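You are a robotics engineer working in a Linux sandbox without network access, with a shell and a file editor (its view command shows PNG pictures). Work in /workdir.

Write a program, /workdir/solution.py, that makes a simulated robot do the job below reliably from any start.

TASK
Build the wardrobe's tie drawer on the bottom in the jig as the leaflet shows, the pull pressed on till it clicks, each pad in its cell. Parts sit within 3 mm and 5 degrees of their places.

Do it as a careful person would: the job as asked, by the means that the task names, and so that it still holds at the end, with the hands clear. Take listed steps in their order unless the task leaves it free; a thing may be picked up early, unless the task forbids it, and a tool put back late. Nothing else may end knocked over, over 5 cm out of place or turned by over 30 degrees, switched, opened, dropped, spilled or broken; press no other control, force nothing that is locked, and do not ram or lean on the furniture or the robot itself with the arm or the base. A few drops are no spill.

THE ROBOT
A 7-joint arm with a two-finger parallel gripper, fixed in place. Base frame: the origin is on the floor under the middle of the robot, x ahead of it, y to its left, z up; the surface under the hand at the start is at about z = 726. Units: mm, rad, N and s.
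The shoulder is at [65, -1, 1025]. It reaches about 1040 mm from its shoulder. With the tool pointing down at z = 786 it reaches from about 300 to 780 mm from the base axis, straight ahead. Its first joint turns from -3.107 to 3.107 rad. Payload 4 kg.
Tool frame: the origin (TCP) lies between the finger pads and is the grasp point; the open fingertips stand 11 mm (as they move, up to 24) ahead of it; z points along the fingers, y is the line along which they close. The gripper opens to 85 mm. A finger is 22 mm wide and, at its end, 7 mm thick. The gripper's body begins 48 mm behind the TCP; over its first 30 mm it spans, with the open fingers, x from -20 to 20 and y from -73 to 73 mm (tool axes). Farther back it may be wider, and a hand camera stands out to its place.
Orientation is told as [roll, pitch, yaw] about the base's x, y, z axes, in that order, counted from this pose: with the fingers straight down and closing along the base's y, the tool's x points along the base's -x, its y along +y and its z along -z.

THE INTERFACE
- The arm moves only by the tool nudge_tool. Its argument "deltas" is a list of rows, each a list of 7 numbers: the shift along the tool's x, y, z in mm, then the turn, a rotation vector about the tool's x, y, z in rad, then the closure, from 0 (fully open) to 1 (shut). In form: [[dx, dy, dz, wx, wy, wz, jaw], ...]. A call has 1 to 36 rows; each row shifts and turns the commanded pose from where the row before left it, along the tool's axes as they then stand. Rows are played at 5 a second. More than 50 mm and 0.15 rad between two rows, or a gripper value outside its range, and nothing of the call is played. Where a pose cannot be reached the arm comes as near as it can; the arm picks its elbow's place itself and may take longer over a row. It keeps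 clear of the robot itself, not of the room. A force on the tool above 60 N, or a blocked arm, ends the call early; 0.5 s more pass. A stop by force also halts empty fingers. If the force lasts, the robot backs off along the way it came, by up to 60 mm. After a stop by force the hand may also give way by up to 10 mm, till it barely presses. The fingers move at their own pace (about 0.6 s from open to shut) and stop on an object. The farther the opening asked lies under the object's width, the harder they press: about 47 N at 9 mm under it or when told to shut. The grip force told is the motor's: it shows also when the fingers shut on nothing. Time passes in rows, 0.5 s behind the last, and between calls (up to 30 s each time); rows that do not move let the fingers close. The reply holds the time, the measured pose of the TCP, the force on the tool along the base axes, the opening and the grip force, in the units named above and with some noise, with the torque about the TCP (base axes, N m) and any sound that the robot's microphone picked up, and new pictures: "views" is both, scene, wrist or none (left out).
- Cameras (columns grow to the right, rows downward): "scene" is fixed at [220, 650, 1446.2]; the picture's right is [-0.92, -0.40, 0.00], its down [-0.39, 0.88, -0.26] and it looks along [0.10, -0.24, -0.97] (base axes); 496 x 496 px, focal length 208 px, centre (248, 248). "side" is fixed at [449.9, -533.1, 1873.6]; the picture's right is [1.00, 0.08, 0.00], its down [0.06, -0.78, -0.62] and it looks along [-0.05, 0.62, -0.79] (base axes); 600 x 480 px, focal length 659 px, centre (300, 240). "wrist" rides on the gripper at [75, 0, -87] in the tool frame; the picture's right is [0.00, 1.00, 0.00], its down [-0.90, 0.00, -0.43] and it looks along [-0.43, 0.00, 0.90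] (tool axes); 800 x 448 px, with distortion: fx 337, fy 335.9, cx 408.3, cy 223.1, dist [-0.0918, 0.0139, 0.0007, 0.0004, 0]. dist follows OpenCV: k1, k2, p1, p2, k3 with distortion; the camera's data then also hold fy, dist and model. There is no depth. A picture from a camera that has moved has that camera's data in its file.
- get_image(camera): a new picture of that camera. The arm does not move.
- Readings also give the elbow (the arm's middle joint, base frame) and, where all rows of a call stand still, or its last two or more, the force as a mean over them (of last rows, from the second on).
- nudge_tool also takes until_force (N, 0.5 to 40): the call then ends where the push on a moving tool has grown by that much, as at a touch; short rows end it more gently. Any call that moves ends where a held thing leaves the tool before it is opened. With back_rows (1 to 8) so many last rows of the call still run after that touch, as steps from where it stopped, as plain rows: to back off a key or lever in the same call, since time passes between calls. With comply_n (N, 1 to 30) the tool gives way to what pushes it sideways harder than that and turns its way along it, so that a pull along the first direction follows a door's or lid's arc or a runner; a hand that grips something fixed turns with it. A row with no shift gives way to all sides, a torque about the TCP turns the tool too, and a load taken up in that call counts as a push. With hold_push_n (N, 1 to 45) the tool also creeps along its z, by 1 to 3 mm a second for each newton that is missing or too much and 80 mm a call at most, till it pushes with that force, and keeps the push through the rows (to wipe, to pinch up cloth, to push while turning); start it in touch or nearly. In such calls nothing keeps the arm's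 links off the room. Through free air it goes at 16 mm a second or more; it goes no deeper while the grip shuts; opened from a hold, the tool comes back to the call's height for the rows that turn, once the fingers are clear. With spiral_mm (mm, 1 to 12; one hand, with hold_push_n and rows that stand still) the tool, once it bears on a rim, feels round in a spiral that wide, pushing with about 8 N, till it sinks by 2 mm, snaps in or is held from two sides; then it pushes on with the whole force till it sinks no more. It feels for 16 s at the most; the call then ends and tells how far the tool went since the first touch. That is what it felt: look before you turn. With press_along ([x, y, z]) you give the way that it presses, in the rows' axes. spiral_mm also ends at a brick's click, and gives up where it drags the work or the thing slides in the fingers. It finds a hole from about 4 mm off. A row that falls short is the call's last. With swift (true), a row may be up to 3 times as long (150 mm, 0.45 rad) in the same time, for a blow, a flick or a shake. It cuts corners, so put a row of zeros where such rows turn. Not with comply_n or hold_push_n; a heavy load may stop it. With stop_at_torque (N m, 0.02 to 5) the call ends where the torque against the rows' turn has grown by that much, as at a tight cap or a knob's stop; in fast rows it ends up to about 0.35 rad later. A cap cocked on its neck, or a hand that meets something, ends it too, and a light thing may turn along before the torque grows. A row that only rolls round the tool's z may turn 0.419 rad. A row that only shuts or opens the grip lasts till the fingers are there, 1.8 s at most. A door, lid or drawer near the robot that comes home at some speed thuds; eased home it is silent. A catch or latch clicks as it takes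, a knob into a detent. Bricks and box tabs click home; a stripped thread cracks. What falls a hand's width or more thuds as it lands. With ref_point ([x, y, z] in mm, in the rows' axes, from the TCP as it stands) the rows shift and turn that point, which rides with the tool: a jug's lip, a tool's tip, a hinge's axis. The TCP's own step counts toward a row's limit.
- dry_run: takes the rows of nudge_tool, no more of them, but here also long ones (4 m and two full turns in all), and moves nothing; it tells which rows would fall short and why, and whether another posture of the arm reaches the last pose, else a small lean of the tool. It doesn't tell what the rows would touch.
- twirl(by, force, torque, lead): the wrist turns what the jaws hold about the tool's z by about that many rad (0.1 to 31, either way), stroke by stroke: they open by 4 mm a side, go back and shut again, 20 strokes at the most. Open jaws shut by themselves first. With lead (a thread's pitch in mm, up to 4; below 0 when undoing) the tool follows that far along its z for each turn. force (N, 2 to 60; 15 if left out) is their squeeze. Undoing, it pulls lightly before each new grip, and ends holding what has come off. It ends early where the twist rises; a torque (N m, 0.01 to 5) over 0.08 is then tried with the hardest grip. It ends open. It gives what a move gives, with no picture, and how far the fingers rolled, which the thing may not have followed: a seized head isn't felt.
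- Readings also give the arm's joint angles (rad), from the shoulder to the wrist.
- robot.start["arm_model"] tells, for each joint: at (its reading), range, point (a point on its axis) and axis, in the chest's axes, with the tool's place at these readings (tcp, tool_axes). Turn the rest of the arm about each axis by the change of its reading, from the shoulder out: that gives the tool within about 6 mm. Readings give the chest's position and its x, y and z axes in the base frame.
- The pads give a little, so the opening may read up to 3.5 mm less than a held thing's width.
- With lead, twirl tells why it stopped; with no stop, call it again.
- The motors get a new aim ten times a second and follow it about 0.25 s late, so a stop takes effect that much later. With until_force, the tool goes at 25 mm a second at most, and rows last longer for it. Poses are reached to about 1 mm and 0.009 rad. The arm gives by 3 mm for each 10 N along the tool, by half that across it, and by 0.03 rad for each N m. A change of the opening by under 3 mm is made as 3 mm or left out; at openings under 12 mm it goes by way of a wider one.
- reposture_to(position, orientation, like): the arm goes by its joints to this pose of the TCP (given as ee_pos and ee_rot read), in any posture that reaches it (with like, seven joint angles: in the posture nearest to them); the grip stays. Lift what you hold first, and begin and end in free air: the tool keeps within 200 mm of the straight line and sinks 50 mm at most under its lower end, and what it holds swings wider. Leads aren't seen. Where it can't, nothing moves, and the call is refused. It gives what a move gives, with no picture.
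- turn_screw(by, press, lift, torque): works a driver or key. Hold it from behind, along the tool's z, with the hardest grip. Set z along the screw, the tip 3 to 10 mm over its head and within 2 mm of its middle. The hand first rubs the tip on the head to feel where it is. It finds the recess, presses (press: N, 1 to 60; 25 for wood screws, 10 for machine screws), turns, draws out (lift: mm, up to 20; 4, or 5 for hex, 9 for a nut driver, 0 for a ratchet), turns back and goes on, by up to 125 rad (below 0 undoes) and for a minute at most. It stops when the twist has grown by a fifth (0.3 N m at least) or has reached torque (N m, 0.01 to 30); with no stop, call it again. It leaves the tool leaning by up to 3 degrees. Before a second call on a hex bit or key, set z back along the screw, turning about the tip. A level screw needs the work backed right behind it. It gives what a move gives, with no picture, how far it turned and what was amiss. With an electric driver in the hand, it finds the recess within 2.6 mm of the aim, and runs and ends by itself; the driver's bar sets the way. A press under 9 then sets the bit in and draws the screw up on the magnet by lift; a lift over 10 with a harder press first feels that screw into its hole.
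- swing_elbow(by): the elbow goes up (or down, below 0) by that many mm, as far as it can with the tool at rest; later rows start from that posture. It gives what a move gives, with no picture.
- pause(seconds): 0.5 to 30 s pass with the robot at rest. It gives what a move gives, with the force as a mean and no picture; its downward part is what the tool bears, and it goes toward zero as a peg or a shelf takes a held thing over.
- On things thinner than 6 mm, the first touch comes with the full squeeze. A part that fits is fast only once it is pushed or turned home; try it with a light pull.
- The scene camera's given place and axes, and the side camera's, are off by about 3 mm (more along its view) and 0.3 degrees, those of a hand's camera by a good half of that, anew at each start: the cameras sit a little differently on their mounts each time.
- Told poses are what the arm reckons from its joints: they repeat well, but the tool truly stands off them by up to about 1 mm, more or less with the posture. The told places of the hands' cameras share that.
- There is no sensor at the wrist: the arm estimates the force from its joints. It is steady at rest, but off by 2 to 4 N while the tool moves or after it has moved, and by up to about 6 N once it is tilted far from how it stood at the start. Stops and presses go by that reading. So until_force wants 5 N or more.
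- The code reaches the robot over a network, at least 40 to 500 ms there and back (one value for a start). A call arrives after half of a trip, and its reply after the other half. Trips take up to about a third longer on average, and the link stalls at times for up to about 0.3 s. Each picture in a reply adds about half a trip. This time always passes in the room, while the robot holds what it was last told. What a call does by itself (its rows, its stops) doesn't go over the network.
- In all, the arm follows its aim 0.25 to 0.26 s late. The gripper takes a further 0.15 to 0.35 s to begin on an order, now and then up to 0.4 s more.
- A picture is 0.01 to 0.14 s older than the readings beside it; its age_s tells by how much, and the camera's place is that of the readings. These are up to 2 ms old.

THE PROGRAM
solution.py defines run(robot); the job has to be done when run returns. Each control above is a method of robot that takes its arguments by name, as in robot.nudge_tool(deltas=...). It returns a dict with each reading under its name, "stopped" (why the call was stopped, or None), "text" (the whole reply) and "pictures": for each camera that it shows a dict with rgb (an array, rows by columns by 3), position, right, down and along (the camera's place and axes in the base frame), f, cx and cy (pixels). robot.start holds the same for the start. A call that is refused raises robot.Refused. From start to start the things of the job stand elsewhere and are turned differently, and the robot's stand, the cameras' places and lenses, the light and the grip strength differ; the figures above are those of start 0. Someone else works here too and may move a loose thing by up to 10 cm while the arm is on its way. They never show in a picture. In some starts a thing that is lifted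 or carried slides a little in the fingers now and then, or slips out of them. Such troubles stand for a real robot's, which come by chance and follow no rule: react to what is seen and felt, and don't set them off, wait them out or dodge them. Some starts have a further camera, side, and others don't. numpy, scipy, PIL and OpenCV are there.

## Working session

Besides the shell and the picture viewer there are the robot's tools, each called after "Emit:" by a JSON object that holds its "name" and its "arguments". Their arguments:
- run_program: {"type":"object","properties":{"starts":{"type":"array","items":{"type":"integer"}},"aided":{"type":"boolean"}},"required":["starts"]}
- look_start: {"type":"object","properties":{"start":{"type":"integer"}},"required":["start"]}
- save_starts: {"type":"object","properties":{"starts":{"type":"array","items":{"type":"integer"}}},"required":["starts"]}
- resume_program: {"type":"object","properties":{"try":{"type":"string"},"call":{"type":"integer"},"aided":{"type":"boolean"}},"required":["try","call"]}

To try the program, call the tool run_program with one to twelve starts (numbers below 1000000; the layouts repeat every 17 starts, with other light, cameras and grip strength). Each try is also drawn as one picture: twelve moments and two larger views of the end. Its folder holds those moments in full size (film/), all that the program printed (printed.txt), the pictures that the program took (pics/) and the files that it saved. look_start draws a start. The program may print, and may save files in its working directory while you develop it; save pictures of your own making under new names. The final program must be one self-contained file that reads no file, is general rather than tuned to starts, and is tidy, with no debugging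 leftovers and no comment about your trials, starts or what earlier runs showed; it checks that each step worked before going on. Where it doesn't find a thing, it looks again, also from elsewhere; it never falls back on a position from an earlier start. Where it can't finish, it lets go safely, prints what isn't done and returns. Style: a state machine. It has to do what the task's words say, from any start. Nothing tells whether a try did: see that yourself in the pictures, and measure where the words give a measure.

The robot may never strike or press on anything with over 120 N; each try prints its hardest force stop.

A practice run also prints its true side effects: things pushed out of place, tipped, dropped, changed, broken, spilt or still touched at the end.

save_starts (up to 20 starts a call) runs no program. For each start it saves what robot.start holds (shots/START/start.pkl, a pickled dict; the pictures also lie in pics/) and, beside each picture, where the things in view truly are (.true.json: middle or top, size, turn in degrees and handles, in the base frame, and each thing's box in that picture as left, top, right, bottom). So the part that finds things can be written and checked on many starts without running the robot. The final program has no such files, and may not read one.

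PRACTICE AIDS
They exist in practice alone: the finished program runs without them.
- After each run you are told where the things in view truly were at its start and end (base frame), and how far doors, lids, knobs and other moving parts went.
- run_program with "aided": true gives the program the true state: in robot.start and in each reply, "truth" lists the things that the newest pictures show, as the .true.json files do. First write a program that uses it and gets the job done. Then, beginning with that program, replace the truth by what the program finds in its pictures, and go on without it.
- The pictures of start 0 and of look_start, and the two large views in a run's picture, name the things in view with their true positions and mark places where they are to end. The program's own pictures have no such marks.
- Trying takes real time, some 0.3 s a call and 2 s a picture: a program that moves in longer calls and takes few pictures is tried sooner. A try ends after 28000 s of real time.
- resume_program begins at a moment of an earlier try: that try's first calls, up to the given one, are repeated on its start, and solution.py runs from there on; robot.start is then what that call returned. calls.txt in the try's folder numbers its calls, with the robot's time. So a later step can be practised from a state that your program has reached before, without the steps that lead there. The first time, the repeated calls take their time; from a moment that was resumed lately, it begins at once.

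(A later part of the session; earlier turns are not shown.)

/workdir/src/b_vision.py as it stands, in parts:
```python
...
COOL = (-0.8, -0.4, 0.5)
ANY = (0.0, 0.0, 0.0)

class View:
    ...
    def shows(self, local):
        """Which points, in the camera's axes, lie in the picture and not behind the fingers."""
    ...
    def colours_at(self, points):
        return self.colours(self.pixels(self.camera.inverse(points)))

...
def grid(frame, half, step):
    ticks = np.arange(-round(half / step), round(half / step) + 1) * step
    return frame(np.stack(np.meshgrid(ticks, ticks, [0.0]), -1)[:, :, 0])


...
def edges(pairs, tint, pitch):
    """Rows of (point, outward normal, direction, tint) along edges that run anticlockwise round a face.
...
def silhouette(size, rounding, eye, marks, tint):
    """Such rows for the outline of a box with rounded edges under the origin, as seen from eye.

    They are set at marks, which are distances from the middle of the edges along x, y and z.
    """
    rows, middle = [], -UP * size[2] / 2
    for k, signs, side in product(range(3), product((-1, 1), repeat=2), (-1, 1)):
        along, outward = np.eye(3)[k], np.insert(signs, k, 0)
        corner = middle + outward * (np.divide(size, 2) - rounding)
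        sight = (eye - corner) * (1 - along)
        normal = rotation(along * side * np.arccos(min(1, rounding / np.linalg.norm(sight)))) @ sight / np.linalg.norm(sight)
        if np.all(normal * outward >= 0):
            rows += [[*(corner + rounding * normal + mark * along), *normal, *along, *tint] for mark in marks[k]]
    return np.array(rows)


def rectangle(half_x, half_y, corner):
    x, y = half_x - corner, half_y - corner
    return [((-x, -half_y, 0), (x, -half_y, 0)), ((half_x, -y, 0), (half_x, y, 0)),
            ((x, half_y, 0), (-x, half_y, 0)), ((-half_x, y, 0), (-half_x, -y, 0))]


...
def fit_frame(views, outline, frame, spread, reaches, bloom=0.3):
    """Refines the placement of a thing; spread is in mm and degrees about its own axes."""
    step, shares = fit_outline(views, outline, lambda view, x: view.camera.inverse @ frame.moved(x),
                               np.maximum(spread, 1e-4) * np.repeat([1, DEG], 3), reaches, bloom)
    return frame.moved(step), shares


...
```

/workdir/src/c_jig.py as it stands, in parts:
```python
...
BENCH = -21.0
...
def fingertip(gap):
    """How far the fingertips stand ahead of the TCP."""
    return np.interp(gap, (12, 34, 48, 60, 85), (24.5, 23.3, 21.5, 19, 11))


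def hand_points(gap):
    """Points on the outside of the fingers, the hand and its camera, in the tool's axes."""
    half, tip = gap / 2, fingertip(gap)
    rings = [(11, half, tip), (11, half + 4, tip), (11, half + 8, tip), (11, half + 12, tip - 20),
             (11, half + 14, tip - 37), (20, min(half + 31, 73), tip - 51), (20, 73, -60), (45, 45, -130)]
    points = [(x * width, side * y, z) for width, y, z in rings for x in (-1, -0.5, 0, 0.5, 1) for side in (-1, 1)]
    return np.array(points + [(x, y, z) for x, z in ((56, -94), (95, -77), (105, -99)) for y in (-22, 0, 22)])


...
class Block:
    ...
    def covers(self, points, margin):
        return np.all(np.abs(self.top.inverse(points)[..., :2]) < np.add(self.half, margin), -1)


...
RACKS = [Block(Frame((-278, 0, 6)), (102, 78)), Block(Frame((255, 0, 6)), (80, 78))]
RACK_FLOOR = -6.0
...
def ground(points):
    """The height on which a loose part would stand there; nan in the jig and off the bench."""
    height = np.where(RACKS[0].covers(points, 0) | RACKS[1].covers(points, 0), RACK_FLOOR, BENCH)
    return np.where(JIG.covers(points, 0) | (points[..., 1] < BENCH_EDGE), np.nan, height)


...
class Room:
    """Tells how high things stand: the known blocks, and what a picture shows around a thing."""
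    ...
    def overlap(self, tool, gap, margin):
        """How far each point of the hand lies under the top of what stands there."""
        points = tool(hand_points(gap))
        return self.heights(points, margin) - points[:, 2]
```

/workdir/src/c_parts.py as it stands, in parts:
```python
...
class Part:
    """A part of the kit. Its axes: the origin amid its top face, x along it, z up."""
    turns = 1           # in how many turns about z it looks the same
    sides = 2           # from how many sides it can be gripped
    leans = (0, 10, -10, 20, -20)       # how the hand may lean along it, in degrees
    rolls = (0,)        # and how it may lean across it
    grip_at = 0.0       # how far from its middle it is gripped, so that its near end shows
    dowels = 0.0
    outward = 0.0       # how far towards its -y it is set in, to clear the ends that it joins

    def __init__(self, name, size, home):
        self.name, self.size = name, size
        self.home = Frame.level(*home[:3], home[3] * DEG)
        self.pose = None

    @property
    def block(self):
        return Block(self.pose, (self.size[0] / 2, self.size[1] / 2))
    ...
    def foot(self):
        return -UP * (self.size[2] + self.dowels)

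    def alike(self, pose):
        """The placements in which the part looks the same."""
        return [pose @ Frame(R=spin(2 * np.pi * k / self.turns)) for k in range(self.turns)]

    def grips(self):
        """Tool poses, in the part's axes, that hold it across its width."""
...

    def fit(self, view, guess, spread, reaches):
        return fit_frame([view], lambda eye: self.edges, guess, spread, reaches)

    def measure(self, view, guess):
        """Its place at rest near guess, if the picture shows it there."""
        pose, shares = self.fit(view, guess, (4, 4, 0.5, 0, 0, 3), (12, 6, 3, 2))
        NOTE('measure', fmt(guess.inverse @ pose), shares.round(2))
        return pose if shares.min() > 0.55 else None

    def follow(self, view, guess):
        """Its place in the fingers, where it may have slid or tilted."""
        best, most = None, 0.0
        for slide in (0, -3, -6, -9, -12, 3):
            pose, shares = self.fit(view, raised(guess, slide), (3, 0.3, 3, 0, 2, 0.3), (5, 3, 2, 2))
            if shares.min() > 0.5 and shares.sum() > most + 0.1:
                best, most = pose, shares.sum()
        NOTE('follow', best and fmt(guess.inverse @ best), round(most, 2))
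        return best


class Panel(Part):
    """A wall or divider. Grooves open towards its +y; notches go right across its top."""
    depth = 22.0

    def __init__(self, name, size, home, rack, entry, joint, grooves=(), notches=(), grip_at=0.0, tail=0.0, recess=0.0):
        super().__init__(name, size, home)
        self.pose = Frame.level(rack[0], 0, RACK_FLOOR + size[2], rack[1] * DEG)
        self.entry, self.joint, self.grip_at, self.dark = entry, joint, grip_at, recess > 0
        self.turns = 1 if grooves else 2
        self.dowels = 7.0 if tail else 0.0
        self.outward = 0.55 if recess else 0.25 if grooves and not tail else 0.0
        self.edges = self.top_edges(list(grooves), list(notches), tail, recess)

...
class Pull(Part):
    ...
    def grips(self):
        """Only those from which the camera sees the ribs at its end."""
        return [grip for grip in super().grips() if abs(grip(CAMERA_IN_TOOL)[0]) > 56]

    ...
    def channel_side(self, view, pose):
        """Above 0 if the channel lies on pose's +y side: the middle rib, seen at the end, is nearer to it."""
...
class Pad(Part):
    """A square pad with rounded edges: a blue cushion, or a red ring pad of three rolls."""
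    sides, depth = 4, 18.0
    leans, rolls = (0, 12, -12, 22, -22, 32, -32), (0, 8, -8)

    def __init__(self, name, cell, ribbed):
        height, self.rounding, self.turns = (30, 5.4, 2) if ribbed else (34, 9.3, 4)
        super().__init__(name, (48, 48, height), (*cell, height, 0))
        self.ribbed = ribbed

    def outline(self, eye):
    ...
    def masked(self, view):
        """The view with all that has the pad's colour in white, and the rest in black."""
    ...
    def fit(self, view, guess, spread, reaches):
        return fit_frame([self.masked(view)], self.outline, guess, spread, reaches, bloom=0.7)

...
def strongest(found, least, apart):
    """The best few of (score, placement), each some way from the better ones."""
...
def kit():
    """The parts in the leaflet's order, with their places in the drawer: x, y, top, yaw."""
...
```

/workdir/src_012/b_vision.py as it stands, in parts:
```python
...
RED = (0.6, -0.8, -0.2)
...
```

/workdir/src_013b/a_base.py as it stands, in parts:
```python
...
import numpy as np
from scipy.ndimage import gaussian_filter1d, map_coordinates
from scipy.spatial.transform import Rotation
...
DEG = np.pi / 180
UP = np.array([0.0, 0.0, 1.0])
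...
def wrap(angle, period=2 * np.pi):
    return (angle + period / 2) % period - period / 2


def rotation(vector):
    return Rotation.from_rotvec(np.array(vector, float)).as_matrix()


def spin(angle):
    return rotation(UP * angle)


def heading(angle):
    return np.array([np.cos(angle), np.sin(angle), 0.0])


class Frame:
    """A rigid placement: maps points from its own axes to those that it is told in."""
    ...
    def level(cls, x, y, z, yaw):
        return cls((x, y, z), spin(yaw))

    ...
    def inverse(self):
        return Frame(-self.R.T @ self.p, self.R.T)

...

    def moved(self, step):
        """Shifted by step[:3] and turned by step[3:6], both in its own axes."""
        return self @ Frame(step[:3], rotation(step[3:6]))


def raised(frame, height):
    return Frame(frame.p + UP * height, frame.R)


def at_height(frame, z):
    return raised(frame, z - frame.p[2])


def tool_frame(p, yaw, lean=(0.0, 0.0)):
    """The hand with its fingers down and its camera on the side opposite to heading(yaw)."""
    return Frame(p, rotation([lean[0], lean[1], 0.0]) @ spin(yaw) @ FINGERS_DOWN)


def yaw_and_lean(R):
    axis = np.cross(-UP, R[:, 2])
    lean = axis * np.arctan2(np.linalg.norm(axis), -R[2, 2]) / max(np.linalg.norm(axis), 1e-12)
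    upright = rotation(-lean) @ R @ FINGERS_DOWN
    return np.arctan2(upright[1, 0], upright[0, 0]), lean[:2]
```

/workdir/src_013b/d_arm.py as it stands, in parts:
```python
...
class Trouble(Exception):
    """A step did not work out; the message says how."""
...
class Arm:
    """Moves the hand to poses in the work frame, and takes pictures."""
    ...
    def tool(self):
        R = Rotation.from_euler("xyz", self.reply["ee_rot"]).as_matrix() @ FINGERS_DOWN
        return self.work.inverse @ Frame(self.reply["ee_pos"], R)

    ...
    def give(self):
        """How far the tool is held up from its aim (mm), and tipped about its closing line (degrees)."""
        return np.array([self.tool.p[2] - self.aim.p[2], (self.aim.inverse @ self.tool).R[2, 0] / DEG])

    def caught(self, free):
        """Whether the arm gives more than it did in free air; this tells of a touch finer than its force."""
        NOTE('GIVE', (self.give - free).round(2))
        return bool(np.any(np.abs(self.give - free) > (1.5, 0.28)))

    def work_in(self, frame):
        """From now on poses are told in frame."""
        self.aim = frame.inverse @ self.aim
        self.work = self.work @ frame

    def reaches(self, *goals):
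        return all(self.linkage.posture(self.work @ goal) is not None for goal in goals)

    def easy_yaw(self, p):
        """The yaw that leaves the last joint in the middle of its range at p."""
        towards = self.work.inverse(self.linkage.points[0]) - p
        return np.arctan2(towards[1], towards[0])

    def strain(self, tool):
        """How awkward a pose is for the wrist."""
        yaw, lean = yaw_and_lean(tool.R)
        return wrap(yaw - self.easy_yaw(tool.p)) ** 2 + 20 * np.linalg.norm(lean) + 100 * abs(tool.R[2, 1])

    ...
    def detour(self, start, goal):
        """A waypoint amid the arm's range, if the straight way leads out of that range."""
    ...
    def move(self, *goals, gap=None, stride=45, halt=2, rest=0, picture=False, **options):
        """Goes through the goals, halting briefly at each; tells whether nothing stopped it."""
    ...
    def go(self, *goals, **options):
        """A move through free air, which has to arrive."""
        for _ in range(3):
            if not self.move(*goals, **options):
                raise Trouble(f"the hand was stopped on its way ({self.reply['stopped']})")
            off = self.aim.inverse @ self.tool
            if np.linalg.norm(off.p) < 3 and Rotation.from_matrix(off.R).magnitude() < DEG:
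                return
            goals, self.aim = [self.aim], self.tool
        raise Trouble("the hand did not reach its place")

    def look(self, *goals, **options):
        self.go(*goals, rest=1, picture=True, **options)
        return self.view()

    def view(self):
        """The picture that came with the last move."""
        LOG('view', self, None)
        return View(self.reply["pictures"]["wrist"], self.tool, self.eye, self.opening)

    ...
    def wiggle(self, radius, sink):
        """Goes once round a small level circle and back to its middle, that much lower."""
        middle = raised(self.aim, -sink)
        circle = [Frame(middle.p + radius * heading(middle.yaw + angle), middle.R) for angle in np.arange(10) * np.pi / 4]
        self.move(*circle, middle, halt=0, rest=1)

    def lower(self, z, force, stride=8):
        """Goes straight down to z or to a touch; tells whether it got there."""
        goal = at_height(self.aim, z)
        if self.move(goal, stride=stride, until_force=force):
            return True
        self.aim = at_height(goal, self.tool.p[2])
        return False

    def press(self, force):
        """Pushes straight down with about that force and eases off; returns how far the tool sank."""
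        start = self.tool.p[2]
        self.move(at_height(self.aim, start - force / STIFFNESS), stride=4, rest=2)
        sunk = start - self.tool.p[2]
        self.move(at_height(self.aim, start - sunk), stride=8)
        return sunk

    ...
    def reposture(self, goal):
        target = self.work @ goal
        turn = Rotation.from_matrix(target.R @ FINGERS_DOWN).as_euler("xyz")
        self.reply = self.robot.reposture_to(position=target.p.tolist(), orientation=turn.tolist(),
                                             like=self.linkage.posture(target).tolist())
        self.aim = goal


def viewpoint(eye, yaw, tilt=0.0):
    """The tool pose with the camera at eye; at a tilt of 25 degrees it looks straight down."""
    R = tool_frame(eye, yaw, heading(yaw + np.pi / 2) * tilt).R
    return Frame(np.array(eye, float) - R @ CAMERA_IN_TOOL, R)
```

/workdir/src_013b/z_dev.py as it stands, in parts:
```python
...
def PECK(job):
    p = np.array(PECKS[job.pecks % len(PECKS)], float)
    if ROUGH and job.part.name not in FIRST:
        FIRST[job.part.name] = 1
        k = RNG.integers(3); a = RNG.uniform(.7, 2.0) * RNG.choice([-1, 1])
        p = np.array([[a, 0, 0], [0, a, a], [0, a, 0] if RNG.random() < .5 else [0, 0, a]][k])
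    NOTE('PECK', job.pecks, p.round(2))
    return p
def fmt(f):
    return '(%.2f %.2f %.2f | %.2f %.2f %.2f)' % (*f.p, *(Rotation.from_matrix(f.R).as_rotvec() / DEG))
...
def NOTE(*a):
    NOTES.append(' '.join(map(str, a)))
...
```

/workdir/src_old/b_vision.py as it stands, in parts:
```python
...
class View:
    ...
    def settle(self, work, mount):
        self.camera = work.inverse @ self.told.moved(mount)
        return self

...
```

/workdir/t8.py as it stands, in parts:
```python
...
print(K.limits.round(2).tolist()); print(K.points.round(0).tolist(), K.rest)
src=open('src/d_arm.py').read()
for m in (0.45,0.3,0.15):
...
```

View /workdir/tmp/m.png

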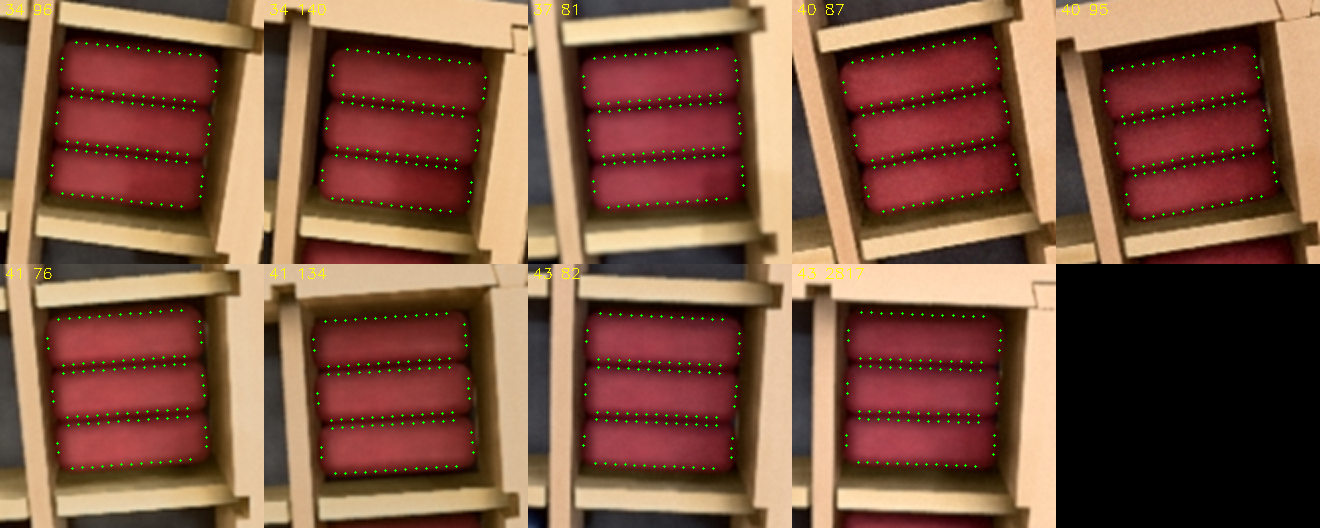

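```bash
cd /workdir; python - <<'E'
p='src/c_parts.py'; s=open(p).read()
s=s.replace('''        self.pose = None

    @property
    def block''','''        self.pose = None        # where it stands
        self.store = None       # where it can be put back

    @property
    def block''')
s=s.replace("for slide in (0, -3, -6, -9, -12, 3):","for slide in (*range(0, 1 - int(self.depth), -3), 3):")
s=s.replace("self.pose = Frame.level(rack[0], 0,","self.pose = self.store = Frame.level(rack[0], 0,")
s=s.replace('''        return pose if shares.min() > 0.55 else None

    def follow(''','''        return pose if shares.min() > 0.55 else None

    def in_place(self, view):
        """How it sits at its home, if the picture shows it there."""
        pose, shares = self.fit(view, self.home, (1, 1, 0.1, 0, 0, 0.5), (4, 3, 2))
        NOTE('HOME', self.name, fmt(self.home.inverse @ pose), shares.round(2))
        return pose if shares[1] > 0.4 else None

    def follow(''')
s=s.replace('''    def measure(self, view, guess):
        """A ring pad's x axis''','''    def follow(self, view, guess):
        """The fingers hide two of its sides; the other two tell how it sits."""
        across = np.abs(guess.R.T @ view.tool.R[:, 1]).round()
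        pose, shares = self.fit(view, guess, (*(3 - 2.9 * across[:2]), 6, 0, 0, 0), (16, 8, 4, 2))
        NOTE('follow', fmt(guess.inverse @ pose), shares.round(2))
        return pose if shares[int(across[0])] > 0.7 else None

    def in_place(self, view):
        """Shadows in the cell take on a ring pad's colour, so its rolls are fitted instead."""
        pose, shares = self.fit(view, self.home, (3, 3, 0.1, 0, 0, 3), (8, 4, 2))
        NOTE('HOME', self.name, fmt(self.home.inverse @ pose), shares.round(2))
        if shares.mean() < 0.45 or np.linalg.norm(pose.p - self.home.p) > 6:
            return None
        if self.ribbed:
            rolls = np.vstack([edges(np.add(rectangle(23, 6.6, 3), (0, y, -2.5)), RED, 1.5) for y in (-16, 0, 16)])
            pose = fit_frame([view], lambda eye: rolls, pose, (3, 3, 0.1, 0, 0, 3), (6, 4, 2), bloom=0.7)[0]
            NOTE('HOME rolls', fmt(self.home.inverse @ pose))
        return pose

    def measure(self, view, guess):
        """A ring pad's x axis''')
open(p,'w').write(s)
p='src/b_vision.py'; s=open(p).read()
s=s.replace("ANY = (0.0","RED = (0.5, -0.7, 0.0)\nANY = (0.0")
open(p,'w').write(s)
p='src/d_arm.py'; s=open(p).read()
s=s.replace('''                return
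            goals, self.aim = [self.aim], self.tool
''','''                return
            goals, self.aim = [self.aim], self.tool
            if np.linalg.norm(self.reply["wrist_force"]) > 12:
                raise Trouble("the hand met something on its way")
''')
open(p,'w').write(s)
E
grep -n "touch\|lower" runs/013_start41/notes.txt | head -3; grep -A12 "SEATED.*False" runs/013_start4[01]/notes.txt | cut -c24-200 | head -34; grep -B6 -A4 "does not enter its cell" runs/013_start{34,40,43}/notes.txt | grep "fall\|until" | cut -c1-180;  grep -B4 "met something" runs/013_start41/notes.txt | cut -c1-180
```

```text
txt:SEATED (0.29 0.66 1.50 | -0.11 0.00 -0.09) False
txt-  t=541.6 [  -3.2 -104.2   76.7] yaw -0.5 [-0. -0.] off [1.6 1.9 0.8] F [-0.  1.  1.] M [-0.22 -0.12  0.03] op 46.8 0.0  
txt-  t=542.9 [  -3.3 -104.7  107.2] yaw -0.4 [-0. -0.] off [1.5 1.5 1.3] F [-1. -0. -1.] M [-0.04 -0.11 -0.21] op 46.8 0.1  
txt-  t=544.8 [  2.4 -94.3  97.1] yaw -0.5 [ 0.1 -0. ] off [1.9 1.7 0.6] F [-1.  0.  1.] M [-0.19 -0.15 -0.  ] op 0.0 34.6  
txt-  t=547.0 [  1.9 -93.8  84.9] yaw -0.5 [ 0.1 -0. ] off [1.4 2.2 5.4] F [0. 0. 2.] M [-0.07  0.1   0.22] op 0.0 32.8 {'until_force': 6} stopped in row 6: the force on the too
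txt-  t=549.0 [  2.3 -93.2  84.2] yaw -0.4 [ 0.3 -0.1] off [ 1.8  2.7 11.3] F [ 1. -4. 25.] M [-0.17  0.23  0.24] op 0.0 32.5  
txt-  t=550.2 [  2.3 -93.6  84.7] yaw -0.5 [ 0.1 -0. ] off [1.8 2.3 0.5] F [0. 0. 3.] M [-0.02  0.06  0.21] op 0.0 33.6  
txt-  t=552.5 [  1.9 -93.6  83.1] yaw -0.4 [ 0.3 -0.1] off [ 1.4  2.3 15.2] F [ 0. -7. 35.] M [-0.18 -0.06  0.23] op 0.0 32.9   heard:snap
txt-  t=553.7 [  1.9 -94.3  83.6] yaw -0.4 [-0. -0.] off [1.4 1.6 0.5] F [1. 1. 3.] M [-0.19  0.11  0.21] op 0.0 32.5  
txt-  t=555.0 [  2.  -94.8 113. ] yaw -0.5 [-0. -0.] off [ 1.5  1.2 -0.1] F [-1.  1. -1.] M [-0.23 -0.05 -0.06] op 0.0 34.4  
txt-## inspect pull
txt-  t=559.1 [  1.2 -59.7 169.3] yaw -90.2 [24.9 -0.2] off [ 1.2  1.5 -0.1] F [-1. -1. -2.] M [ 0.2  -0.1  -0.15] op 84.8 0.1  
txt-  view 50

txt:SEATED (-0.59 0.03 2.54 | 0.00 0.11 -0.02) False
txt-  t=413.9 [   4.9 -104.3   77.6] yaw 179.8 [0.1 0.1] off [-0.7  0.9  1.1] F [-1.  0. -0.] M [-0.   -0.3  -0.02] op 46.6 0.1  
txt-  t=415.0 [   5.4 -105.2  107.8] yaw 179.8 [0.1 0.1] off [-0.2  0.   1.3] F [-0. -1. -2.] M [ 0.39 -0.23 -0.12] op 46.6 0.0  
txt-  t=416.7 [ -0.2 -95.4  97.6] yaw 179.8 [-0.1  0. ] off [-0.2  0.6  1.1] F [-1. -1. -1.] M [ 0.27 -0.25  0.03] op 0.0 34.7  
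txt-  t=418.6 [ -0.  -95.   84.9] yaw 179.8 [-0.1  0. ] off [-0.   1.   5.4] F [-1.  0.  0.] M [ 0.27 -0.34  0.03] op 0.0 41.4 {'until_force': 6} stopped in row 6: the force on 
txt-  t=420.3 [ -0.2 -94.3  84.2] yaw 179.8 [0.2 0.1] off [-0.2  1.7 11.3] F [-0. -6. 24.] M [ 0.23 -0.4   0.02] op 0.0 40.3  
txt-  t=421.3 [ -0.  -95.   84.8] yaw 179.8 [ 0. -0.] off [-0.   1.   0.6] F [-1. -0.  2.] M [ 0.18 -0.39 -0.01] op 0.0 41.1  
txt-  t=423.4 [ -0.1 -94.1  83.4] yaw 179.8 [0.3 0.1] off [-0.1  1.9 15.4] F [ 0. -8. 30.] M [ 0.12 -0.29 -0.02] op 0.0 40.3   heard:snap
txt-  t=424.4 [ -0.  -95.3  83.8] yaw 179.9 [ 0. -0.] off [-0.   0.7  0.4] F [-2. -0.  0.] M [ 0.33 -0.32  0.05] op 0.0 40.5  
txt-  t=425.5 [ -0.3 -95.1 114. ] yaw 179.9 [ 0. -0.] off [-0.3  0.9  0.6] F [-1. -0. -1.] M [ 0.3  -0.23 -0.07] op 0.0 35.2  
txt-## inspect pull
txt-  t=429.5 [  2.7 -60.  170.1] yaw -84.7 [24.9  2.2] off [-0.3  1.   0.6] F [-2. -1. -3.] M [ 0.53 -0.49 -0.1 ] op 85.1 0.0  
txt-  view 49
runs/013_start34/notes.txt-fall 19.980605728059682
runs/013_start34/notes.txt-  t=742.5 [85.6  1.2 58.1] yaw -0.1 [ 0.1 -0. ] off [-0.6  1.2  0.3] F [0. 1. 0.] M [-0.04 -0.14 -0.02] op 48.1 29.3 {'until_force': 7} stopped in row 11
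runs/013_start40/notes.txt-fall 19.25111530880065
runs/013_start40/notes.txt-  t=707.6 [86.8  0.8 58.9] yaw -179.6 [ -0.1 -12.2] off [ 0.5  0.8 -0.6] F [-0.  2.  3.] M [-0.25  0.17 -0.11] op 48.0 25.1 {'until_force': 7} stopped in
runs/013_start43/notes.txt-fall 19.296609610354135
runs/013_start43/notes.txt-  t=534.2 [89.3  0.  57.7] yaw -0.3 [-0.3 -0.1] off [ 0.6  0.  -0.1] F [-1. -0.  2.] M [ 0.28 -0.18  0.09] op 48.0 34.5 {'until_force': 7} stopped in row
runs/013_start43/notes.txt-fall 33.36814461094464
runs/013_start43/notes.txt-  t=8638.5 [87.6 63.4 69.6] yaw -89.7 [ 0.3 -0.1] off [-0.2  0.5 -0.3] F [ 2. -0.  2.] M [0.05 0.08 0.04] op 48.0 34.3 {'until_force': 7} stopped in row 
measure (0.07 0.46 0.13 | 0.00 0.00 0.14) [0.57 1.  ]
## grasp far ring pad
  t=570.9 [291.9 265.9  45.9] yaw -123.5 [22.8 -5.3] off [-0.7  0.3  1.5] F [-1.  0. -2.] M [ 0.36 -0.23 -0.08] op 61.0 0.0  
  t=572.7 [292.3 265.9  33.2] yaw -123.5 [23.1 -5.6] off [-0.2  0.3  9.8] F [-1. -0.  1.] M [ 0.34 -0.21  0.03] op 61.0 0.1 {'until_force': 10} stopped in row 3: the force on the t
TROUBLE the fingers met something
```

```bash
cd /workdir; python - <<'E'
p='src/c_jig.py'; s=open(p).read()
s=s.replace("(20, 73, -60), (45, 45, -130)]","(20, 73, -60), (45, 45, -130),\n             (45, 45, -210), (45, 45, -290)]")
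s=s.replace("np.interp(gap, (12, 34, 48, 60, 85), (24.5, 23.3, 21.5, 19, 11))","np.interp(gap, (0, 12, 34, 48, 60, 85), (23.7, 24.5, 23.3, 21.5, 19, 11))")
open(p,'w').write(s)

p='src/c_parts.py'; s=open(p).read()
s=s.replace('''    def alike(self, pose):''','''    @property
    def middle(self):
        return -UP * self.size[2] / 2

    @property
    def corners(self):
        return np.array([(x * self.size[0], y * self.size[1], z)
                         for x, y, z in product((-0.5, 0.5), (-0.5, 0.5), (0, self.foot[2]))])

    def alike(self, pose):''')
s=s.replace('''    def fit(self, view, guess, spread, reaches):
        return fit_frame([view], lambda''','''    def takes(self):
        """Tool poses that take it from above however it lies, with the width gripped and the depth."""
        for k, side, lean, depth in product(self.spans, (-1, 1), np.radians((0, 25, -25)), (24, 18, 13, 9, 5)):
            closing = side * self.pose.R[:, k]
            if abs(closing[2]) < 0.75:
                ahead = rotation(closing * lean) @ unit(closing * closing[2] - UP)
                half = np.min(np.divide(self.size, 2) / np.maximum(np.abs(self.pose.R.T @ ahead), 1e-6))
                depth = min(depth, 2 * half - 1)
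                yield (Frame(self.pose(self.middle) + ahead * (depth - half - fingertip(self.size[k])),
                             np.array([np.cross(closing, ahead), closing, ahead]).T), self.size[k], depth)

    def locate(self, views, around, others):
        """The placements, tilted or not, in which the views show such parts, other than the known ones."""
        return []

    def fit(self, view, guess, spread, reaches):
        return fit_frame([view], lambda''')
s=s.replace('''    grip_at = 0.0 ''','''    spans = (1,)        # along which of its axes the jaws can span it
    grip_at = 0.0 ''')
s=s.replace('''    depth = 22.0

''','''    depth, spans = 22.0, (1, 2)

''')
s=s.replace("sides, depth = 4, 18.0","sides, depth, spans = 4, 18.0, (0, 1)")
s=s.replace('''    def follow(self, view, guess):
        """The fingers hide''','''    def locate(self, views, around, others):
        step, half = 4.0, 240
        masks, levels = [self.masked(view) for view in views], np.arange(BENCH - 8, 110, step)
        points = np.array([grid(Frame([*around[:2], z]), half, step) for z in levels])
        seen = np.array([mask.shows(mask.camera.inverse(points)) for mask in masks])
        filled = np.array([mask.colours_at(points)[..., 0] > 30 for mask in masks])
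        depth = distance_transform_edt(np.all(filled | ~seen, 0) & (seen.sum(0) > 2)) * step
        depth[(levels < BENCH + 12) | (levels > 90)] = 0
        for other in others:
            depth[np.linalg.norm(points - other.pose(other.middle), axis=-1) < 30 * isinstance(other, Pad)] = 0
        found = []
        while depth.max() > 12 and len(found) < 4:
            centre = points[depth > depth.max() - 0.1][0]
            depth[np.linalg.norm((points - centre)[..., :2], axis=-1) < 38] = 0
            fits = [fit_frame(masks, self.outline, Frame(centre, spin(yaw) @ rotation([tilt, 0, 0])) @ Frame(-self.middle),
                              (6, 6, 6, 12, 12, 12), (12, 6, 3, 2), bloom=0.5)
                    for yaw, tilt in product(np.arange(0, 180, 30) * DEG, np.arange(0, 180, 45) * DEG)]
            pose, shares = max(fits, key=lambda fit: fit[1].sum() + 0.1 * abs(fit[0].R[2, 2]))
            NOTE('located', fmt(pose), shares.round(2))
            flipped = pose @ Frame(2 * self.middle, rotation([np.pi, 0, 0]))
            found.append((shares.mean(), pose if pose.R[2, 2] > 0 else flipped))
        return strongest(found, 0.4, 30)

    def follow(self, view, guess):
        """The fingers hide''')
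open(p,'w').write(s)

p='src/a_base.py'; s=open(p).read()
s=s.replace("import gaussian_filter1d,","import distance_transform_edt, gaussian_filter1d,")
s=s.replace('''def rotation(vector):''','''def unit(vector):
    return vector / np.linalg.norm(vector, axis=-1, keepdims=True)


def rotation(vector):''')
s=s.replace('''    def moved(self''','''    @property
    def tilt(self):
        return np.arccos(np.clip(self.R[2, 2], -1, 1))

    def moved(self''')
open(p,'w').write(s)
p='src/b_vision.py'; s=open(p).read()
s=s.replace("@ sight / np.linalg.norm(sight)\n","@ unit(sight)\n")
open(p,'w').write(s)
E
cat > src/e_job.py <<'E'
# ---------------------------------------------------------------- the job

CLEARANCE = 84.0    # things are carried this high, over the drawer and the racks
AISLE = 130.0       # up to this y the hand is clear of the leaflets however it is turned
PATIENCE = 10       # so many troubles with one part end the job
TIME_LIMIT = 2400.0
LOOKOUTS = [(480, 200), (480, -150), (250, 450), (200, -450)]       # base frame
SURVEY = [(-200, 150), (120, 190), (380, 220), (430, -30), (200, -120), (-250, -100), (-450, 60)]
CALIBRATION = [((-140, 30, 190), 0), ((-160, -30, 240), 0), ((-40, 110, 170), -90), ((40, 130, 230), -90),
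               ((140, 30, 190), 180), ((160, -30, 240), 180)]
PECKS = [(0, 0, 0), (0, 0.8, -0.8), (0, -0.8, 0.8), (1.5, 0, 0), (-1.5, 0, 0), (0, 1.5, 1.5), (0, -1.5, -1.5)]


class Job:
    """The state machine: each state is a method that returns the next one."""

    def __init__(self, robot):
        self.arm = Arm(robot)
        self.todo, self.built = kit(), []
        self.grip = None        # the tool in the axes of the part, as chosen
        self.held = None        # the part in the tool's axes, while it is held
        self.seen = None        # the same, as the last picture in the fingers had it
        self.width = 0.0        # how wide it is where it is held
        self.target = None      # where the held part is to go
        self.room = None        # what stands around the part that is to be picked
        self.suspects = []      # places where the part may lie fallen
        self.survey = SURVEY
        self.troubles = self.pecks = self.nudges = 0

    def run(self):
        state = self.find_jig
        while state:
            NOTE('##', state.__name__, self.todo and self.part.name)
            try:
                state = state()
            except (Trouble, self.arm.robot.Refused) as trouble:
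                print(f"{self.part.name if self.todo else 'drawer'}: {trouble}")
                NOTE('TROUBLE', trouble)
                self.troubles += 1
                state = self.recover if self.todo and self.troubles < PATIENCE + 3 else None
        print("Not done: " + ", ".join(part.name for part in self.todo) if self.todo else "The drawer is built.")

    # ------------------------------------------------------------ helpers

    @property
    def part(self):
        return self.todo[0]

    def others(self):
        """The other parts whose places are known."""
        known = [part for part in self.built + self.todo[1:] if part.pose]
        return [part for part in known if part in self.built or not (self.part.pose and np.linalg.norm(part.pose.p - self.part.pose.p) < 8)]

    def blocks(self):
        return [part.block for part in self.others()]

    def passing(self, tool, held):
        """The tool raised, if need be, so that it and what it holds pass over the work."""
        points = hand_points(self.arm.gap) if held is None else held(self.part.corners)
        return raised(tool, max(0, CLEARANCE - tool(points)[:, 2].min()))

    def route(self, goal):
        """Waypoints to goal that lead over the work and keep out of the leaflets."""
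        start, end = (self.passing(pose, self.held) for pose in (self.arm.aim, goal))
        off = start.inverse @ end
        if np.linalg.norm((goal.p - start.p)[:2]) < 15 and Rotation.from_matrix(off.R).magnitude() < 0.2:
            return [goal]
        aisle = [Frame((pose.p[0], min(pose.p[1], AISLE), pose.p[2]), pose.R) for pose in (start, end)]
        return [start, aisle[0], *self.arm.detour(*aisle), aisle[1], end, goal]

    def look_at(self, point, distance, aside=(0, 0)):
        """A picture from as nearly above the point as the arm and the leaflets allow, or None."""
        yaw = self.arm.easy_yaw(point)
        point = point + spin(yaw) @ [*aside, 0]
        for tilt in np.array([25, 15, 35, 5, 45, -5, 55]) * DEG:
            slant = tilt - 25 * DEG
            tool = viewpoint(point + distance * (UP * np.cos(slant) + heading(yaw) * np.sin(slant)), yaw, tilt)
            if self.arm.reaches(tool) and Room([]).overlap(tool, 85, 0).max() < -20:
                return self.arm.look(*self.route(tool), gap=85)
        return None

    def overview(self):
        return self.look_at(np.array([0, -30, 0]), 280)

    def landing(self, held):
        """The handiest way to put the part home as it is held: its cost, placement and fall."""
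        part, room, ways = self.part, Room([part.block for part in self.built]), [(np.inf, None, 0)]
        for home in part.alike(part.home):
            tool = home @ held.inverse
            fall = max(0, room.overlap(tool, part.size[1] + 6, 1).max() + 2) if isinstance(part, Pad) else 0
            if self.arm.reaches(tool, self.passing(tool, held)):
                ways.append((fall / 4 + self.arm.strain(tool), home, fall))
        return min(ways, key=lambda way: way[0])

    def fitted(self, home):
        """Home, shifted as the parts that it joins are shifted from theirs."""
        shifts = np.zeros((2, 3))
        for shift, point in zip(shifts, home([(-self.part.joint, 0, 0), (self.part.joint, 0, 0)])):
            for mate in self.built:
                if mate.block.covers(point, 3):
                    shift += home.R.T @ (mate.pose(mate.home.inverse(point)) - point)
        NOTE('mates', shifts.round(2).tolist())
        return self.offset(home, shifts[:, 0].mean(), *(shifts[:, 1] - self.part.outward))

    def offset(self, pose, along, first, second):
        """Pose shifted lengthwise, and sideways at the part's first and second joint."""
        return pose @ Frame.level(along, (first + second) / 2, 0, (second - first) / (2 * self.part.joint))

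    def holding(self):
        return self.arm.reply["grasp_force"] > 2 and -4 < self.arm.opening - self.width < 2.5

    def close_on(self, width, **options):
        self.width = width
        self.arm.grip(0)
        self.arm.move(rest=1, **options)
        if not self.holding():
            raise Trouble("the fingers did not get it")

    def let_go(self, gap):
        self.arm.grip(gap)
        self.held = None
        self.arm.go(self.arm.aim.moved([0, 0, -30, 0, 0, 0]), stride=15)

    def look_in_hand(self, tool):
        """Carries the part there; returns the picture, and how the part has moved in the fingers."""
        view = self.arm.look(*self.route(tool))
        if not self.holding():
            raise Trouble("it slipped out of the fingers")
        before = view.tool @ self.seen
        now = self.part.follow(view, before)
        return view, now and before.inverse @ now

    def touch_top(self, point, yaw):
        """Sets the shut fingertips on a point."""
        tool = tool_frame(point + UP * fingertip(0), yaw)
        self.arm.go(*self.route(raised(tool, 16)), gap=0, rest=2)
        self.arm.lower(tool.p[2] - 5, 6, stride=4)

    def try_again(self, why):
        """Lifts the part out of its joints for another go."""
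        self.arm.go(self.passing(self.arm.aim, self.held), stride=6)
        self.pecks += 1
        if self.pecks % len(PECKS) == 0:
            self.troubles += 2
            raise Trouble(why)
        return self.check_grip

    # ------------------------------------------------------------ states: finding things

    def find_jig(self):
        arm = self.arm
        arm.go(at_height(arm.aim, max(arm.aim.p[2], 1090)), gap=85)
        for x, y in LOOKOUTS:
            arm.reposture(viewpoint((x, y, 1170), np.arctan2(y, x) + np.pi, 15 * DEG))
            jig = find_jig(arm.look())
            if jig:
                arm.work_in(jig)
                return self.calibrate
        print("The jig is nowhere to be seen.")
        return None

    def calibrate(self):
        arm = self.arm
        poses = [viewpoint(eye, yaw * DEG) for eye, yaw in CALIBRATION]
        jig, eye, share = calibrate([arm.look(pose) for pose in poses if arm.reaches(pose)] + [self.overview()], arm.eye)
        NOTE('jig', fmt(arm.work @ jig), fmt(arm.eye.inverse @ eye), share)
        if share < 0.6:
            print("The jig cannot be measured.")
            return None
        arm.work_in(jig)
        arm.eye = eye
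        return self.next_part

    def next_part(self):
        if not self.todo:
            return self.finish
        self.troubles = self.pecks = self.nudges = 0
        self.room, self.suspects = Room(self.blocks()), []
        return self.approach if self.part.pose else self.search

    def search(self):
        """Looks where the part was last seen, then round the bench from where the last search ended."""
        part, suspects = self.part, [self.part.pose.p] if self.part.pose else []
        for spot in [tuple(place[:2]) for place in suspects] + self.survey:
            if spot in self.survey:
                self.survey = [*self.survey[self.survey.index(spot):], *self.survey[:self.survey.index(spot)]]
            view = self.look_at(np.array([*spot, BENCH]), 290)
            guesses = [guess for guess in part.search(view) if np.isfinite(ground(guess.p))] if view else []
            for guess in sorted(guesses, key=lambda guess: np.linalg.norm(guess.p[:2] - spot)):
                close = self.look_at(guess.p, 240)
                for again in part.search(close) if close else []:
                    if np.linalg.norm(again.p - guess.p) < 60:
                        pose = part.measure(close, part.grounded(close, again))
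                        if pose:
                            part.pose = part.store = pose
                            self.room = Room(self.blocks(), close, part.block)
                            return self.approach
                        if all(np.linalg.norm((again.p - place)[:2]) > 100 for place in suspects):
                            suspects.append(again.p)
        self.suspects = [np.zeros(3), *suspects]
        self.troubles += 2
        raise Trouble("it does not stand anywhere")

    def find_fallen(self):
        """Looks from several sides at a place where the part may have fallen."""
        part, spot = self.part, np.array([*self.suspects.pop(0)[:2], 0.0])
        views = [self.look_at(spot, 300, aside) for aside in ((0, 0), (-60, -110), (70, 0), (-60, 110))]
        views = [view for view in views if view]
        NOTE('FALLEN', spot.round())
        if views and part.pose and part.pose.tilt < DEG and np.isfinite(ground(part.pose.p)) and part.measure(views[0], part.pose):
            return self.approach
        poses = part.locate(views, spot, self.others()) if len(views) > 2 else []
        if not poses:
            return self.find_fallen if self.suspects else self.search
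        pose = min(poses, key=lambda pose: np.linalg.norm((pose.p - spot)[:2]) + 500 * part.stands(pose))
        for twin in self.todo:
            if twin.size == part.size and np.linalg.norm(twin.home.p - pose.p) < 8 and pose.tilt < 10 * DEG:
                self.todo.insert(0, self.todo.pop(self.todo.index(twin)))
                self.target = pose
                return self.inspect
        part.pose = part.grounded(None, pose) if part.stands(pose) else pose
        self.room = Room(self.blocks())
        return self.approach if part.stands(pose) else self.salvage

    # ------------------------------------------------------------ states: picking

    def approach(self):
        """Brings the open hand over the part, for the best grip, and looks whether it is still there."""
        arm, part, ways = self.arm, self.part, []
        for grip in part.grips():
            tool = part.pose @ grip
            if arm.reaches(tool, self.passing(tool, grip.inverse), raised(tool, 60)):
                crowding = max(self.room.overlap(Frame(tool.p + shift, tool.R), part.gap, 1).max()
                               for shift in ((0, 0, 0), (0, 0, 60), (0, -40, 60)))
                ways.append((3 * max(0, crowding) + arm.strain(tool) + self.landing(grip.inverse)[0], grip))
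        cost, grip = min(ways, key=lambda way: way[0], default=(np.inf, None))
        NOTE('grips', sorted(round(float(way[0]), 1) for way in ways)[:5], fmt(part.pose))
        if np.isinf(cost):
            raise Trouble("it cannot be reached")
        tool = part.pose @ grip
        pose = part.measure(arm.look(*self.route(raised(tool, 60)), gap=part.gap), part.pose)
        if pose is None:
            part.standing = False
            raise Trouble("it is not where it was expected")
        turn = round(wrap(part.pose.yaw - pose.yaw) / (np.pi / 2)) * np.pi / 2
        part.pose, self.grip = pose, Frame(R=spin(turn)) @ grip
        return self.grasp

    def grasp(self):
        arm, part = self.arm, self.part
        tool = part.pose @ self.grip
        arm.go(raised(tool, part.depth + 8), stride=20)
        if not arm.lower(tool.p[2], 10) and arm.tool.p[2] > tool.p[2] + 3:
            raise Trouble("the fingers met something")
        self.close_on(part.size[1], picture=True)
        view = arm.view()
        rest = view.tool @ self.grip.inverse
        rest = Frame.level(*rest.p[:2], part.pose.p[2], rest.yaw)
        rest = rest @ Frame(rest.inverse(part.pose.p) * np.abs(rest.R.T @ view.tool.R[:, 0]).round() * [1, 1, 0])
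        if not isinstance(part, Pad):
            fit, shares = part.fit(view, rest, (1, 0.5, 0.1, 0, 0, 0.3), (5, 3, 2))
            NOTE('gripped', fmt(rest.inverse @ fit), shares.round(2))
            rest = fit if shares.min() > 0.5 else rest
        if isinstance(part, Pull) and part.channel_side(view, rest) < 0:
            about = Frame(R=spin(np.pi))
            rest, part.pose, self.grip = rest @ about, part.pose @ about, about @ self.grip
        seen = part.follow(view, rest) or rest
        unroll = [0, 0, 0, -(self.grip @ view.tool.inverse @ rest).R[2, 1] * (not isinstance(part, Pad)), 0, 0]
        self.held, self.seen = (view.tool.inverse @ pose.moved(unroll) for pose in (rest, seen))
        NOTE('held', fmt(self.grip @ self.held))
        arm.go(raised(arm.aim, 24), stride=8)
        return self.lay_pad if isinstance(part, Pad) else self.check_grip

    # ------------------------------------------------------------ states: building

    def check_grip(self):
        """Holds the part over the felt, against which it shows well, and measures how it sits."""
        arm, part = self.arm, self.part
        home = self.landing(self.held)[1]
        if home is None:
            raise Trouble("it cannot be put home from this grip")
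        self.target = self.fitted(home)
        tool = self.passing(home @ self.grip, self.held)
        tool.p[:2] += 25 * heading(yaw_and_lean(tool.R)[0])[:2] - home.p[:2] / 4
        view, change = self.look_in_hand(tool)
        if change and (abs(change.p[2]) > 1.8 or abs(change.R[2, 0]) > 1.3 * DEG):
            if not part.grip_at and abs(change.R[2, 0]) < 1.3 * DEG:
                change = Frame(change.p * UP)
            NOTE('SLID', fmt(change))
            self.held, self.seen = self.held @ change, self.seen @ change
        fit, shares = part.fit(view, view.tool @ self.held, (0.1, 0.5, 0, 0, 0, 0.3), (3, 2))
        NOTE('checked', fmt((view.tool @ self.held).inverse @ fit), shares.round(2), fmt(self.grip @ self.held))
        if shares[1] > 0.5:
            self.held = view.tool.inverse @ fit
        off = self.grip @ self.held
        if abs(off.R[2, 0]) > 8 * DEG or off.p[2] < min(-6, 8 - part.depth) or not (change or shares[1] > 0.5):
            raise Trouble("it has slid too far in the fingers")
        arm.go(self.passing(self.target @ self.held.inverse, self.held))
        return self.enter

    def enter(self):
        """Feels the part into its joints. Where it catches it is wiggled, or else lifted for another go."""
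        arm, part = self.arm, self.part
        tool = self.offset(self.target, *PECK(self)) @ self.held.inverse
        over = raised(tool, part.entry[0] + 6)
        arm.clicked = False
        arm.go(raised(over, min(18, arm.aim.p[2] - over.p[2])), stride=15)
        if not arm.lower(over.p[2], 9):
            return self.try_again("it meets the work too early")
        arm.settle(over, self.held(part.foot))
        NOTE('lined', fmt(self.target.inverse @ arm.tool @ self.held @ Frame(part.foot)))
        free, wiggles = arm.give, [1.6, 2.4, 2.0]
        for _ in range(20):
            if arm.aim.p[2] < tool.p[2] + part.entry[1] + 1:
                break
            arm.move(raised(arm.aim, -2))
            while arm.caught(free):
                NOTE('CAUGHT', round(arm.aim.p[2] - tool.p[2], 1), (arm.give - free).round(2))
                if not wiggles:
                    return self.try_again("it does not enter its joints")
                arm.wiggle(wiggles.pop(0), 1.2 if abs(arm.give[0] - free[0]) < 2.5 else 0)
        if not self.holding():
            raise Trouble("it slipped out of the fingers")
        return self.press_pull if isinstance(part, Pull) else self.seat

    def seat(self):
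        """Pushes the panel down until a firm push takes it no further."""
        arm, part = self.arm, self.part
        home = (self.target @ self.held.inverse).p[2]
        arm.lower(home, 15, stride=5)
        for _ in range(6):
            if arm.press(28) < 1 or arm.tool.p[2] < home - 2:
                break
        proud = arm.tool.p[2] - home
        NOTE('SEATED', fmt(self.target.inverse @ arm.tool @ self.held))
        if proud > min(part.entry[0] / 2, 10):
            return self.try_again("it does not go home")
        self.let_go(part.gap)
        return self.push_home if abs(proud) > 1.3 else self.inspect

    def push_home(self):
        """Presses on the panel's top near both ends with the fingertips, and feels how high it stands."""
        arm, part = self.arm, self.part
        for force in (30, 45):
            proud = []
            for point in self.target([(-0.72 * part.joint, 0, 0), (0.72 * part.joint, 0, 0)]):
                easy = arm.easy_yaw(point)
                self.touch_top(point, easy + wrap(self.target.yaw + np.pi / 2 - easy, np.pi))
                arm.press(force)
                proud.append(arm.tool.p[2] - fingertip(0) - point[2])
                arm.go(raised(arm.aim, 20), stride=15)
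            NOTE('PROUD', np.round(proud, 2))
            if max(proud) < 1.6:
                return self.inspect
        part.pose = raised(self.target, np.mean(proud))
        raise Trouble("it stands proud")

    def press_pull(self):
        """Presses the pull till it clicks: in the grip, then harder with the fingertips on its top."""
        arm, part = self.arm, self.part
        arm.lower((self.target @ self.held.inverse).p[2], 8, stride=3)
        arm.press(24)
        NOTE('SEATED', fmt(self.target.inverse @ arm.tool @ self.held), arm.clicked)
        self.let_go(part.gap)
        if not arm.clicked:
            self.touch_top(self.target((0, part.CHANNEL, 0)), yaw_and_lean(arm.aim.R)[0])
            for force in (30, 42, 52, 58):
                if not arm.clicked:
                    arm.press(force)
            part.pose = at_height(self.target, arm.tool.p[2] - fingertip(0))
            arm.go(raised(arm.aim, 30), stride=15)
        if not arm.clicked:
            raise Trouble("it does not click")
        return self.inspect

    def lay_pad(self):
        """Lowers the pad into its cell as far as the fingers clear the walls, and lets it go."""
        arm, part = self.arm, self.part
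        home = self.landing(self.held)[1]
        if home is None:
            raise Trouble("it cannot be put home from this grip")
        view, change = self.look_in_hand(self.passing(home @ self.held.inverse, self.held))
        if change is None:
            raise Trouble("it has slid too far in the fingers")
        self.held = self.seen @ change if abs(change.p[2]) < 2 else self.held @ change
        _, self.target, fall = self.landing(self.held)
        tool = self.target @ self.held.inverse
        arm.go(raised(tool, 66), stride=15)
        arm.settle(raised(tool, 66), self.held(part.middle))
        arm.lower(tool.p[2] + fall, 7, stride=5)
        NOTE('fall', round(fall, 1), fmt(self.target.inverse @ arm.tool @ self.held))
        if arm.tool.p[2] > tool.p[2] + fall + 3 or not self.holding():
            self.suspects = [self.target.p]
            raise Trouble("it does not enter its cell")
        self.let_go(part.size[1] + 5)
        return self.inspect

    def inspect(self):
        """Looks whether the part sits in its place, and notes how."""
        part = self.part
        view = self.look_at(part.home.p, 185) if isinstance(part, Pad) else self.overview()
        part.home = min(part.alike(part.home), key=lambda home: abs(wrap(home.yaw - self.target.yaw)))
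        for wall in self.built[:4] * (len(self.built) < 6):
            wall.pose = wall.in_place(view) or wall.home
        part.pose = part.in_place(view)
        if part.pose is None:
            self.suspects = [part.home.p]
            raise Trouble("it is not seen in its place")
        if isinstance(part, Pad) and np.linalg.norm((part.pose.p - part.home.p)[:2]) > NUDGE and self.nudges < 3:
            return self.nudge_pad
        self.built.append(self.todo.pop(0))
        return self.next_part

    def nudge_pad(self):
        """Draws the pad to the middle of its cell with the fingertips on its top."""
        arm, part = self.arm, self.part
        self.nudges += 1
        shift = (part.home.p - part.pose.p) * [1, 1, 0]
        easy = arm.easy_yaw(part.pose.p)
        self.touch_top(part.pose.p - 6 * unit(shift), easy + wrap(-easy, np.pi))
        down = raised(arm.aim, -3)
        arm.move(down, Frame(down.p + shift + unit(shift), down.R), stride=2, rest=1)
        arm.go(raised(arm.aim, 30), stride=8)
        return self.inspect

    # ------------------------------------------------------------ states: setting things right

    def recover(self):
        """Decides how to go on after a trouble."""
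        arm, part = self.arm, self.part
        arm.move(rest=1)
        if self.held is not None and self.holding():
            if self.troubles < PATIENCE + 2:
                return self.put_back
        elif self.held is not None:
            NOTE('DROP', fmt(arm.tool @ self.held))
            self.suspects = [(arm.tool @ self.held).p]
        self.let_go(max(arm.gap, arm.opening + 6))
        if self.troubles >= PATIENCE or arm.reply["clock"] > TIME_LIMIT:
            return self.finish
        if self.suspects:
            return self.find_fallen
        standing, part.standing = part.standing, True
        return self.approach if part.pose and standing else self.search

    def put_back(self):
        """Stands the held part where it came from, to grip it afresh."""
        arm, part = self.arm, self.part
        arm.go(self.passing(arm.aim, self.held), stride=6)
        stores = [part.store, part.store @ Frame(R=spin(np.pi))]
        part.pose = min(stores, key=lambda store: arm.strain(store @ self.held.inverse))
        tool = part.pose @ self.held.inverse
        arm.go(*self.route(raised(tool, 40)))
        for radius in (2, 3.5, 0):
            arm.lower(tool.p[2] - 8, 8, stride=5)
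            arm.press(12)
            if not radius or arm.tool.p[2] < tool.p[2] + 4 or not isinstance(part, Panel):
                break
            arm.wiggle(radius, 2)
        self.let_go(part.gap)
        return self.recover

    def salvage(self):
        """Takes a fallen part as it lies."""
        arm, part, ways = self.arm, self.part, []
        for tool, width, depth in part.takes():
            above = tool.moved([0, 0, -60, 0, 0, 0])
            if arm.reaches(tool, above, raised(tool, 90)):
                crowding = max(self.room.overlap(pose, width + 16, 1).max() for pose in (tool, above))
                ways.append((3 * max(0, crowding) + arm.strain(tool) / 4 - min(depth, 18), tool, above, width))
        if not ways:
            raise Trouble("it cannot be reached")
        cost, tool, above, width = min(ways, key=lambda way: way[0])
        NOTE('SALVAGE', round(cost, 1), width, fmt(part.pose), fmt(tool))
        self.suspects = [part.pose.p]
        arm.go(*self.route(above), gap=width + 16)
        if not arm.move(tool, stride=6, until_force=7):
            arm.move(arm.aim.moved([0, 0, -3, 0, 0, 0]))
        self.close_on(width)
        self.held = Frame(arm.tool.inverse(tool.p) * [-1, 0, -1] * -1) @ tool.inverse @ part.pose
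        arm.go(self.passing(arm.aim, self.held), stride=12)
        return self.set_down

    def set_down(self):
        """Lets the part go on the floor of the empty rack, turned so that it comes to lie the right way up."""
        arm, part = self.arm, self.part
        spot = np.array([*RACKS[0].top.p[:2], RACK_FLOOR])
        tools = [tool_frame(spot, yaw, heading(yaw + np.pi / 2) * lean)
                 for yaw, lean in product(np.arange(4) * np.pi / 2, np.radians((0, 25, -25, 45, -40, 55)))]
        tools = [raised(tool, RACK_FLOOR - (tool @ self.held)(part.corners)[:, 2].min()) for tool in tools]
        tool = min((tool for tool in tools if arm.reaches(tool, raised(tool, 90))), key=lambda tool: arm.strain(tool) / 10
                   + max(0, np.arccos(abs((tool @ self.held).R[2, 2])) - 35 * DEG) / DEG)
        arm.go(*self.route(raised(tool, 25)))
        arm.lower(tool.p[2] - 8, 7, stride=5)
        self.suspects, part.pose = [spot], None
        self.let_go(self.width + 20)
        self.troubles += 1
        return self.recover

    def finish(self):
        self.overview()
        return None


def run(robot):
    Job(robot).run()
E
```

```text
(no output)
```

```bash
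cd /workdir; for s in 34 35 37 38 40 41 43; do awk -v s=$s '/^##/{st=$2; nm=$3" "$4" "$5} /^follow None/ && nm !~ /pad|cush/{print s, st, nm} /^checked/{split($0,a,"["); split(a[2],b,/[] ]+/); if (b[1]+0<0.6 || b[2]+0<0.7) print s, nm, $0}' runs/013_start$s/notes.txt | cut -c1-150; done | head -40
```

```text
34 right side  checked (0.00 -0.09 -0.00 | -0.00 0.00 0.10) [0.58 0.88] (-0.47 -0.02 -1.63 | 0.00 -0.00 0.37)
34 front   checked (-0.27 -0.02 -0.00 | -0.00 0.00 0.01) [0.57 0.77] (0.08 0.00 -1.05 | 0.00 -0.11 -0.00)
35 check_grip back  
35 back   checked (-0.06 0.76 -0.00 | -0.00 -0.00 -0.05) [0.04 0.56] (1.91 0.38 -0.73 | -0.00 0.00 0.10)
37 front   checked (0.22 0.06 -0.00 | -0.00 0.00 0.19) [0.6  0.66] (-0.21 -0.13 -0.93 | -0.00 -0.00 -0.10)
38 far long divider checked (-0.23 -0.04 0.00 | -0.00 0.00 -0.01) [0.33 0.87] (1.67 -0.40 0.50 | 0.00 0.11 -0.16)
```

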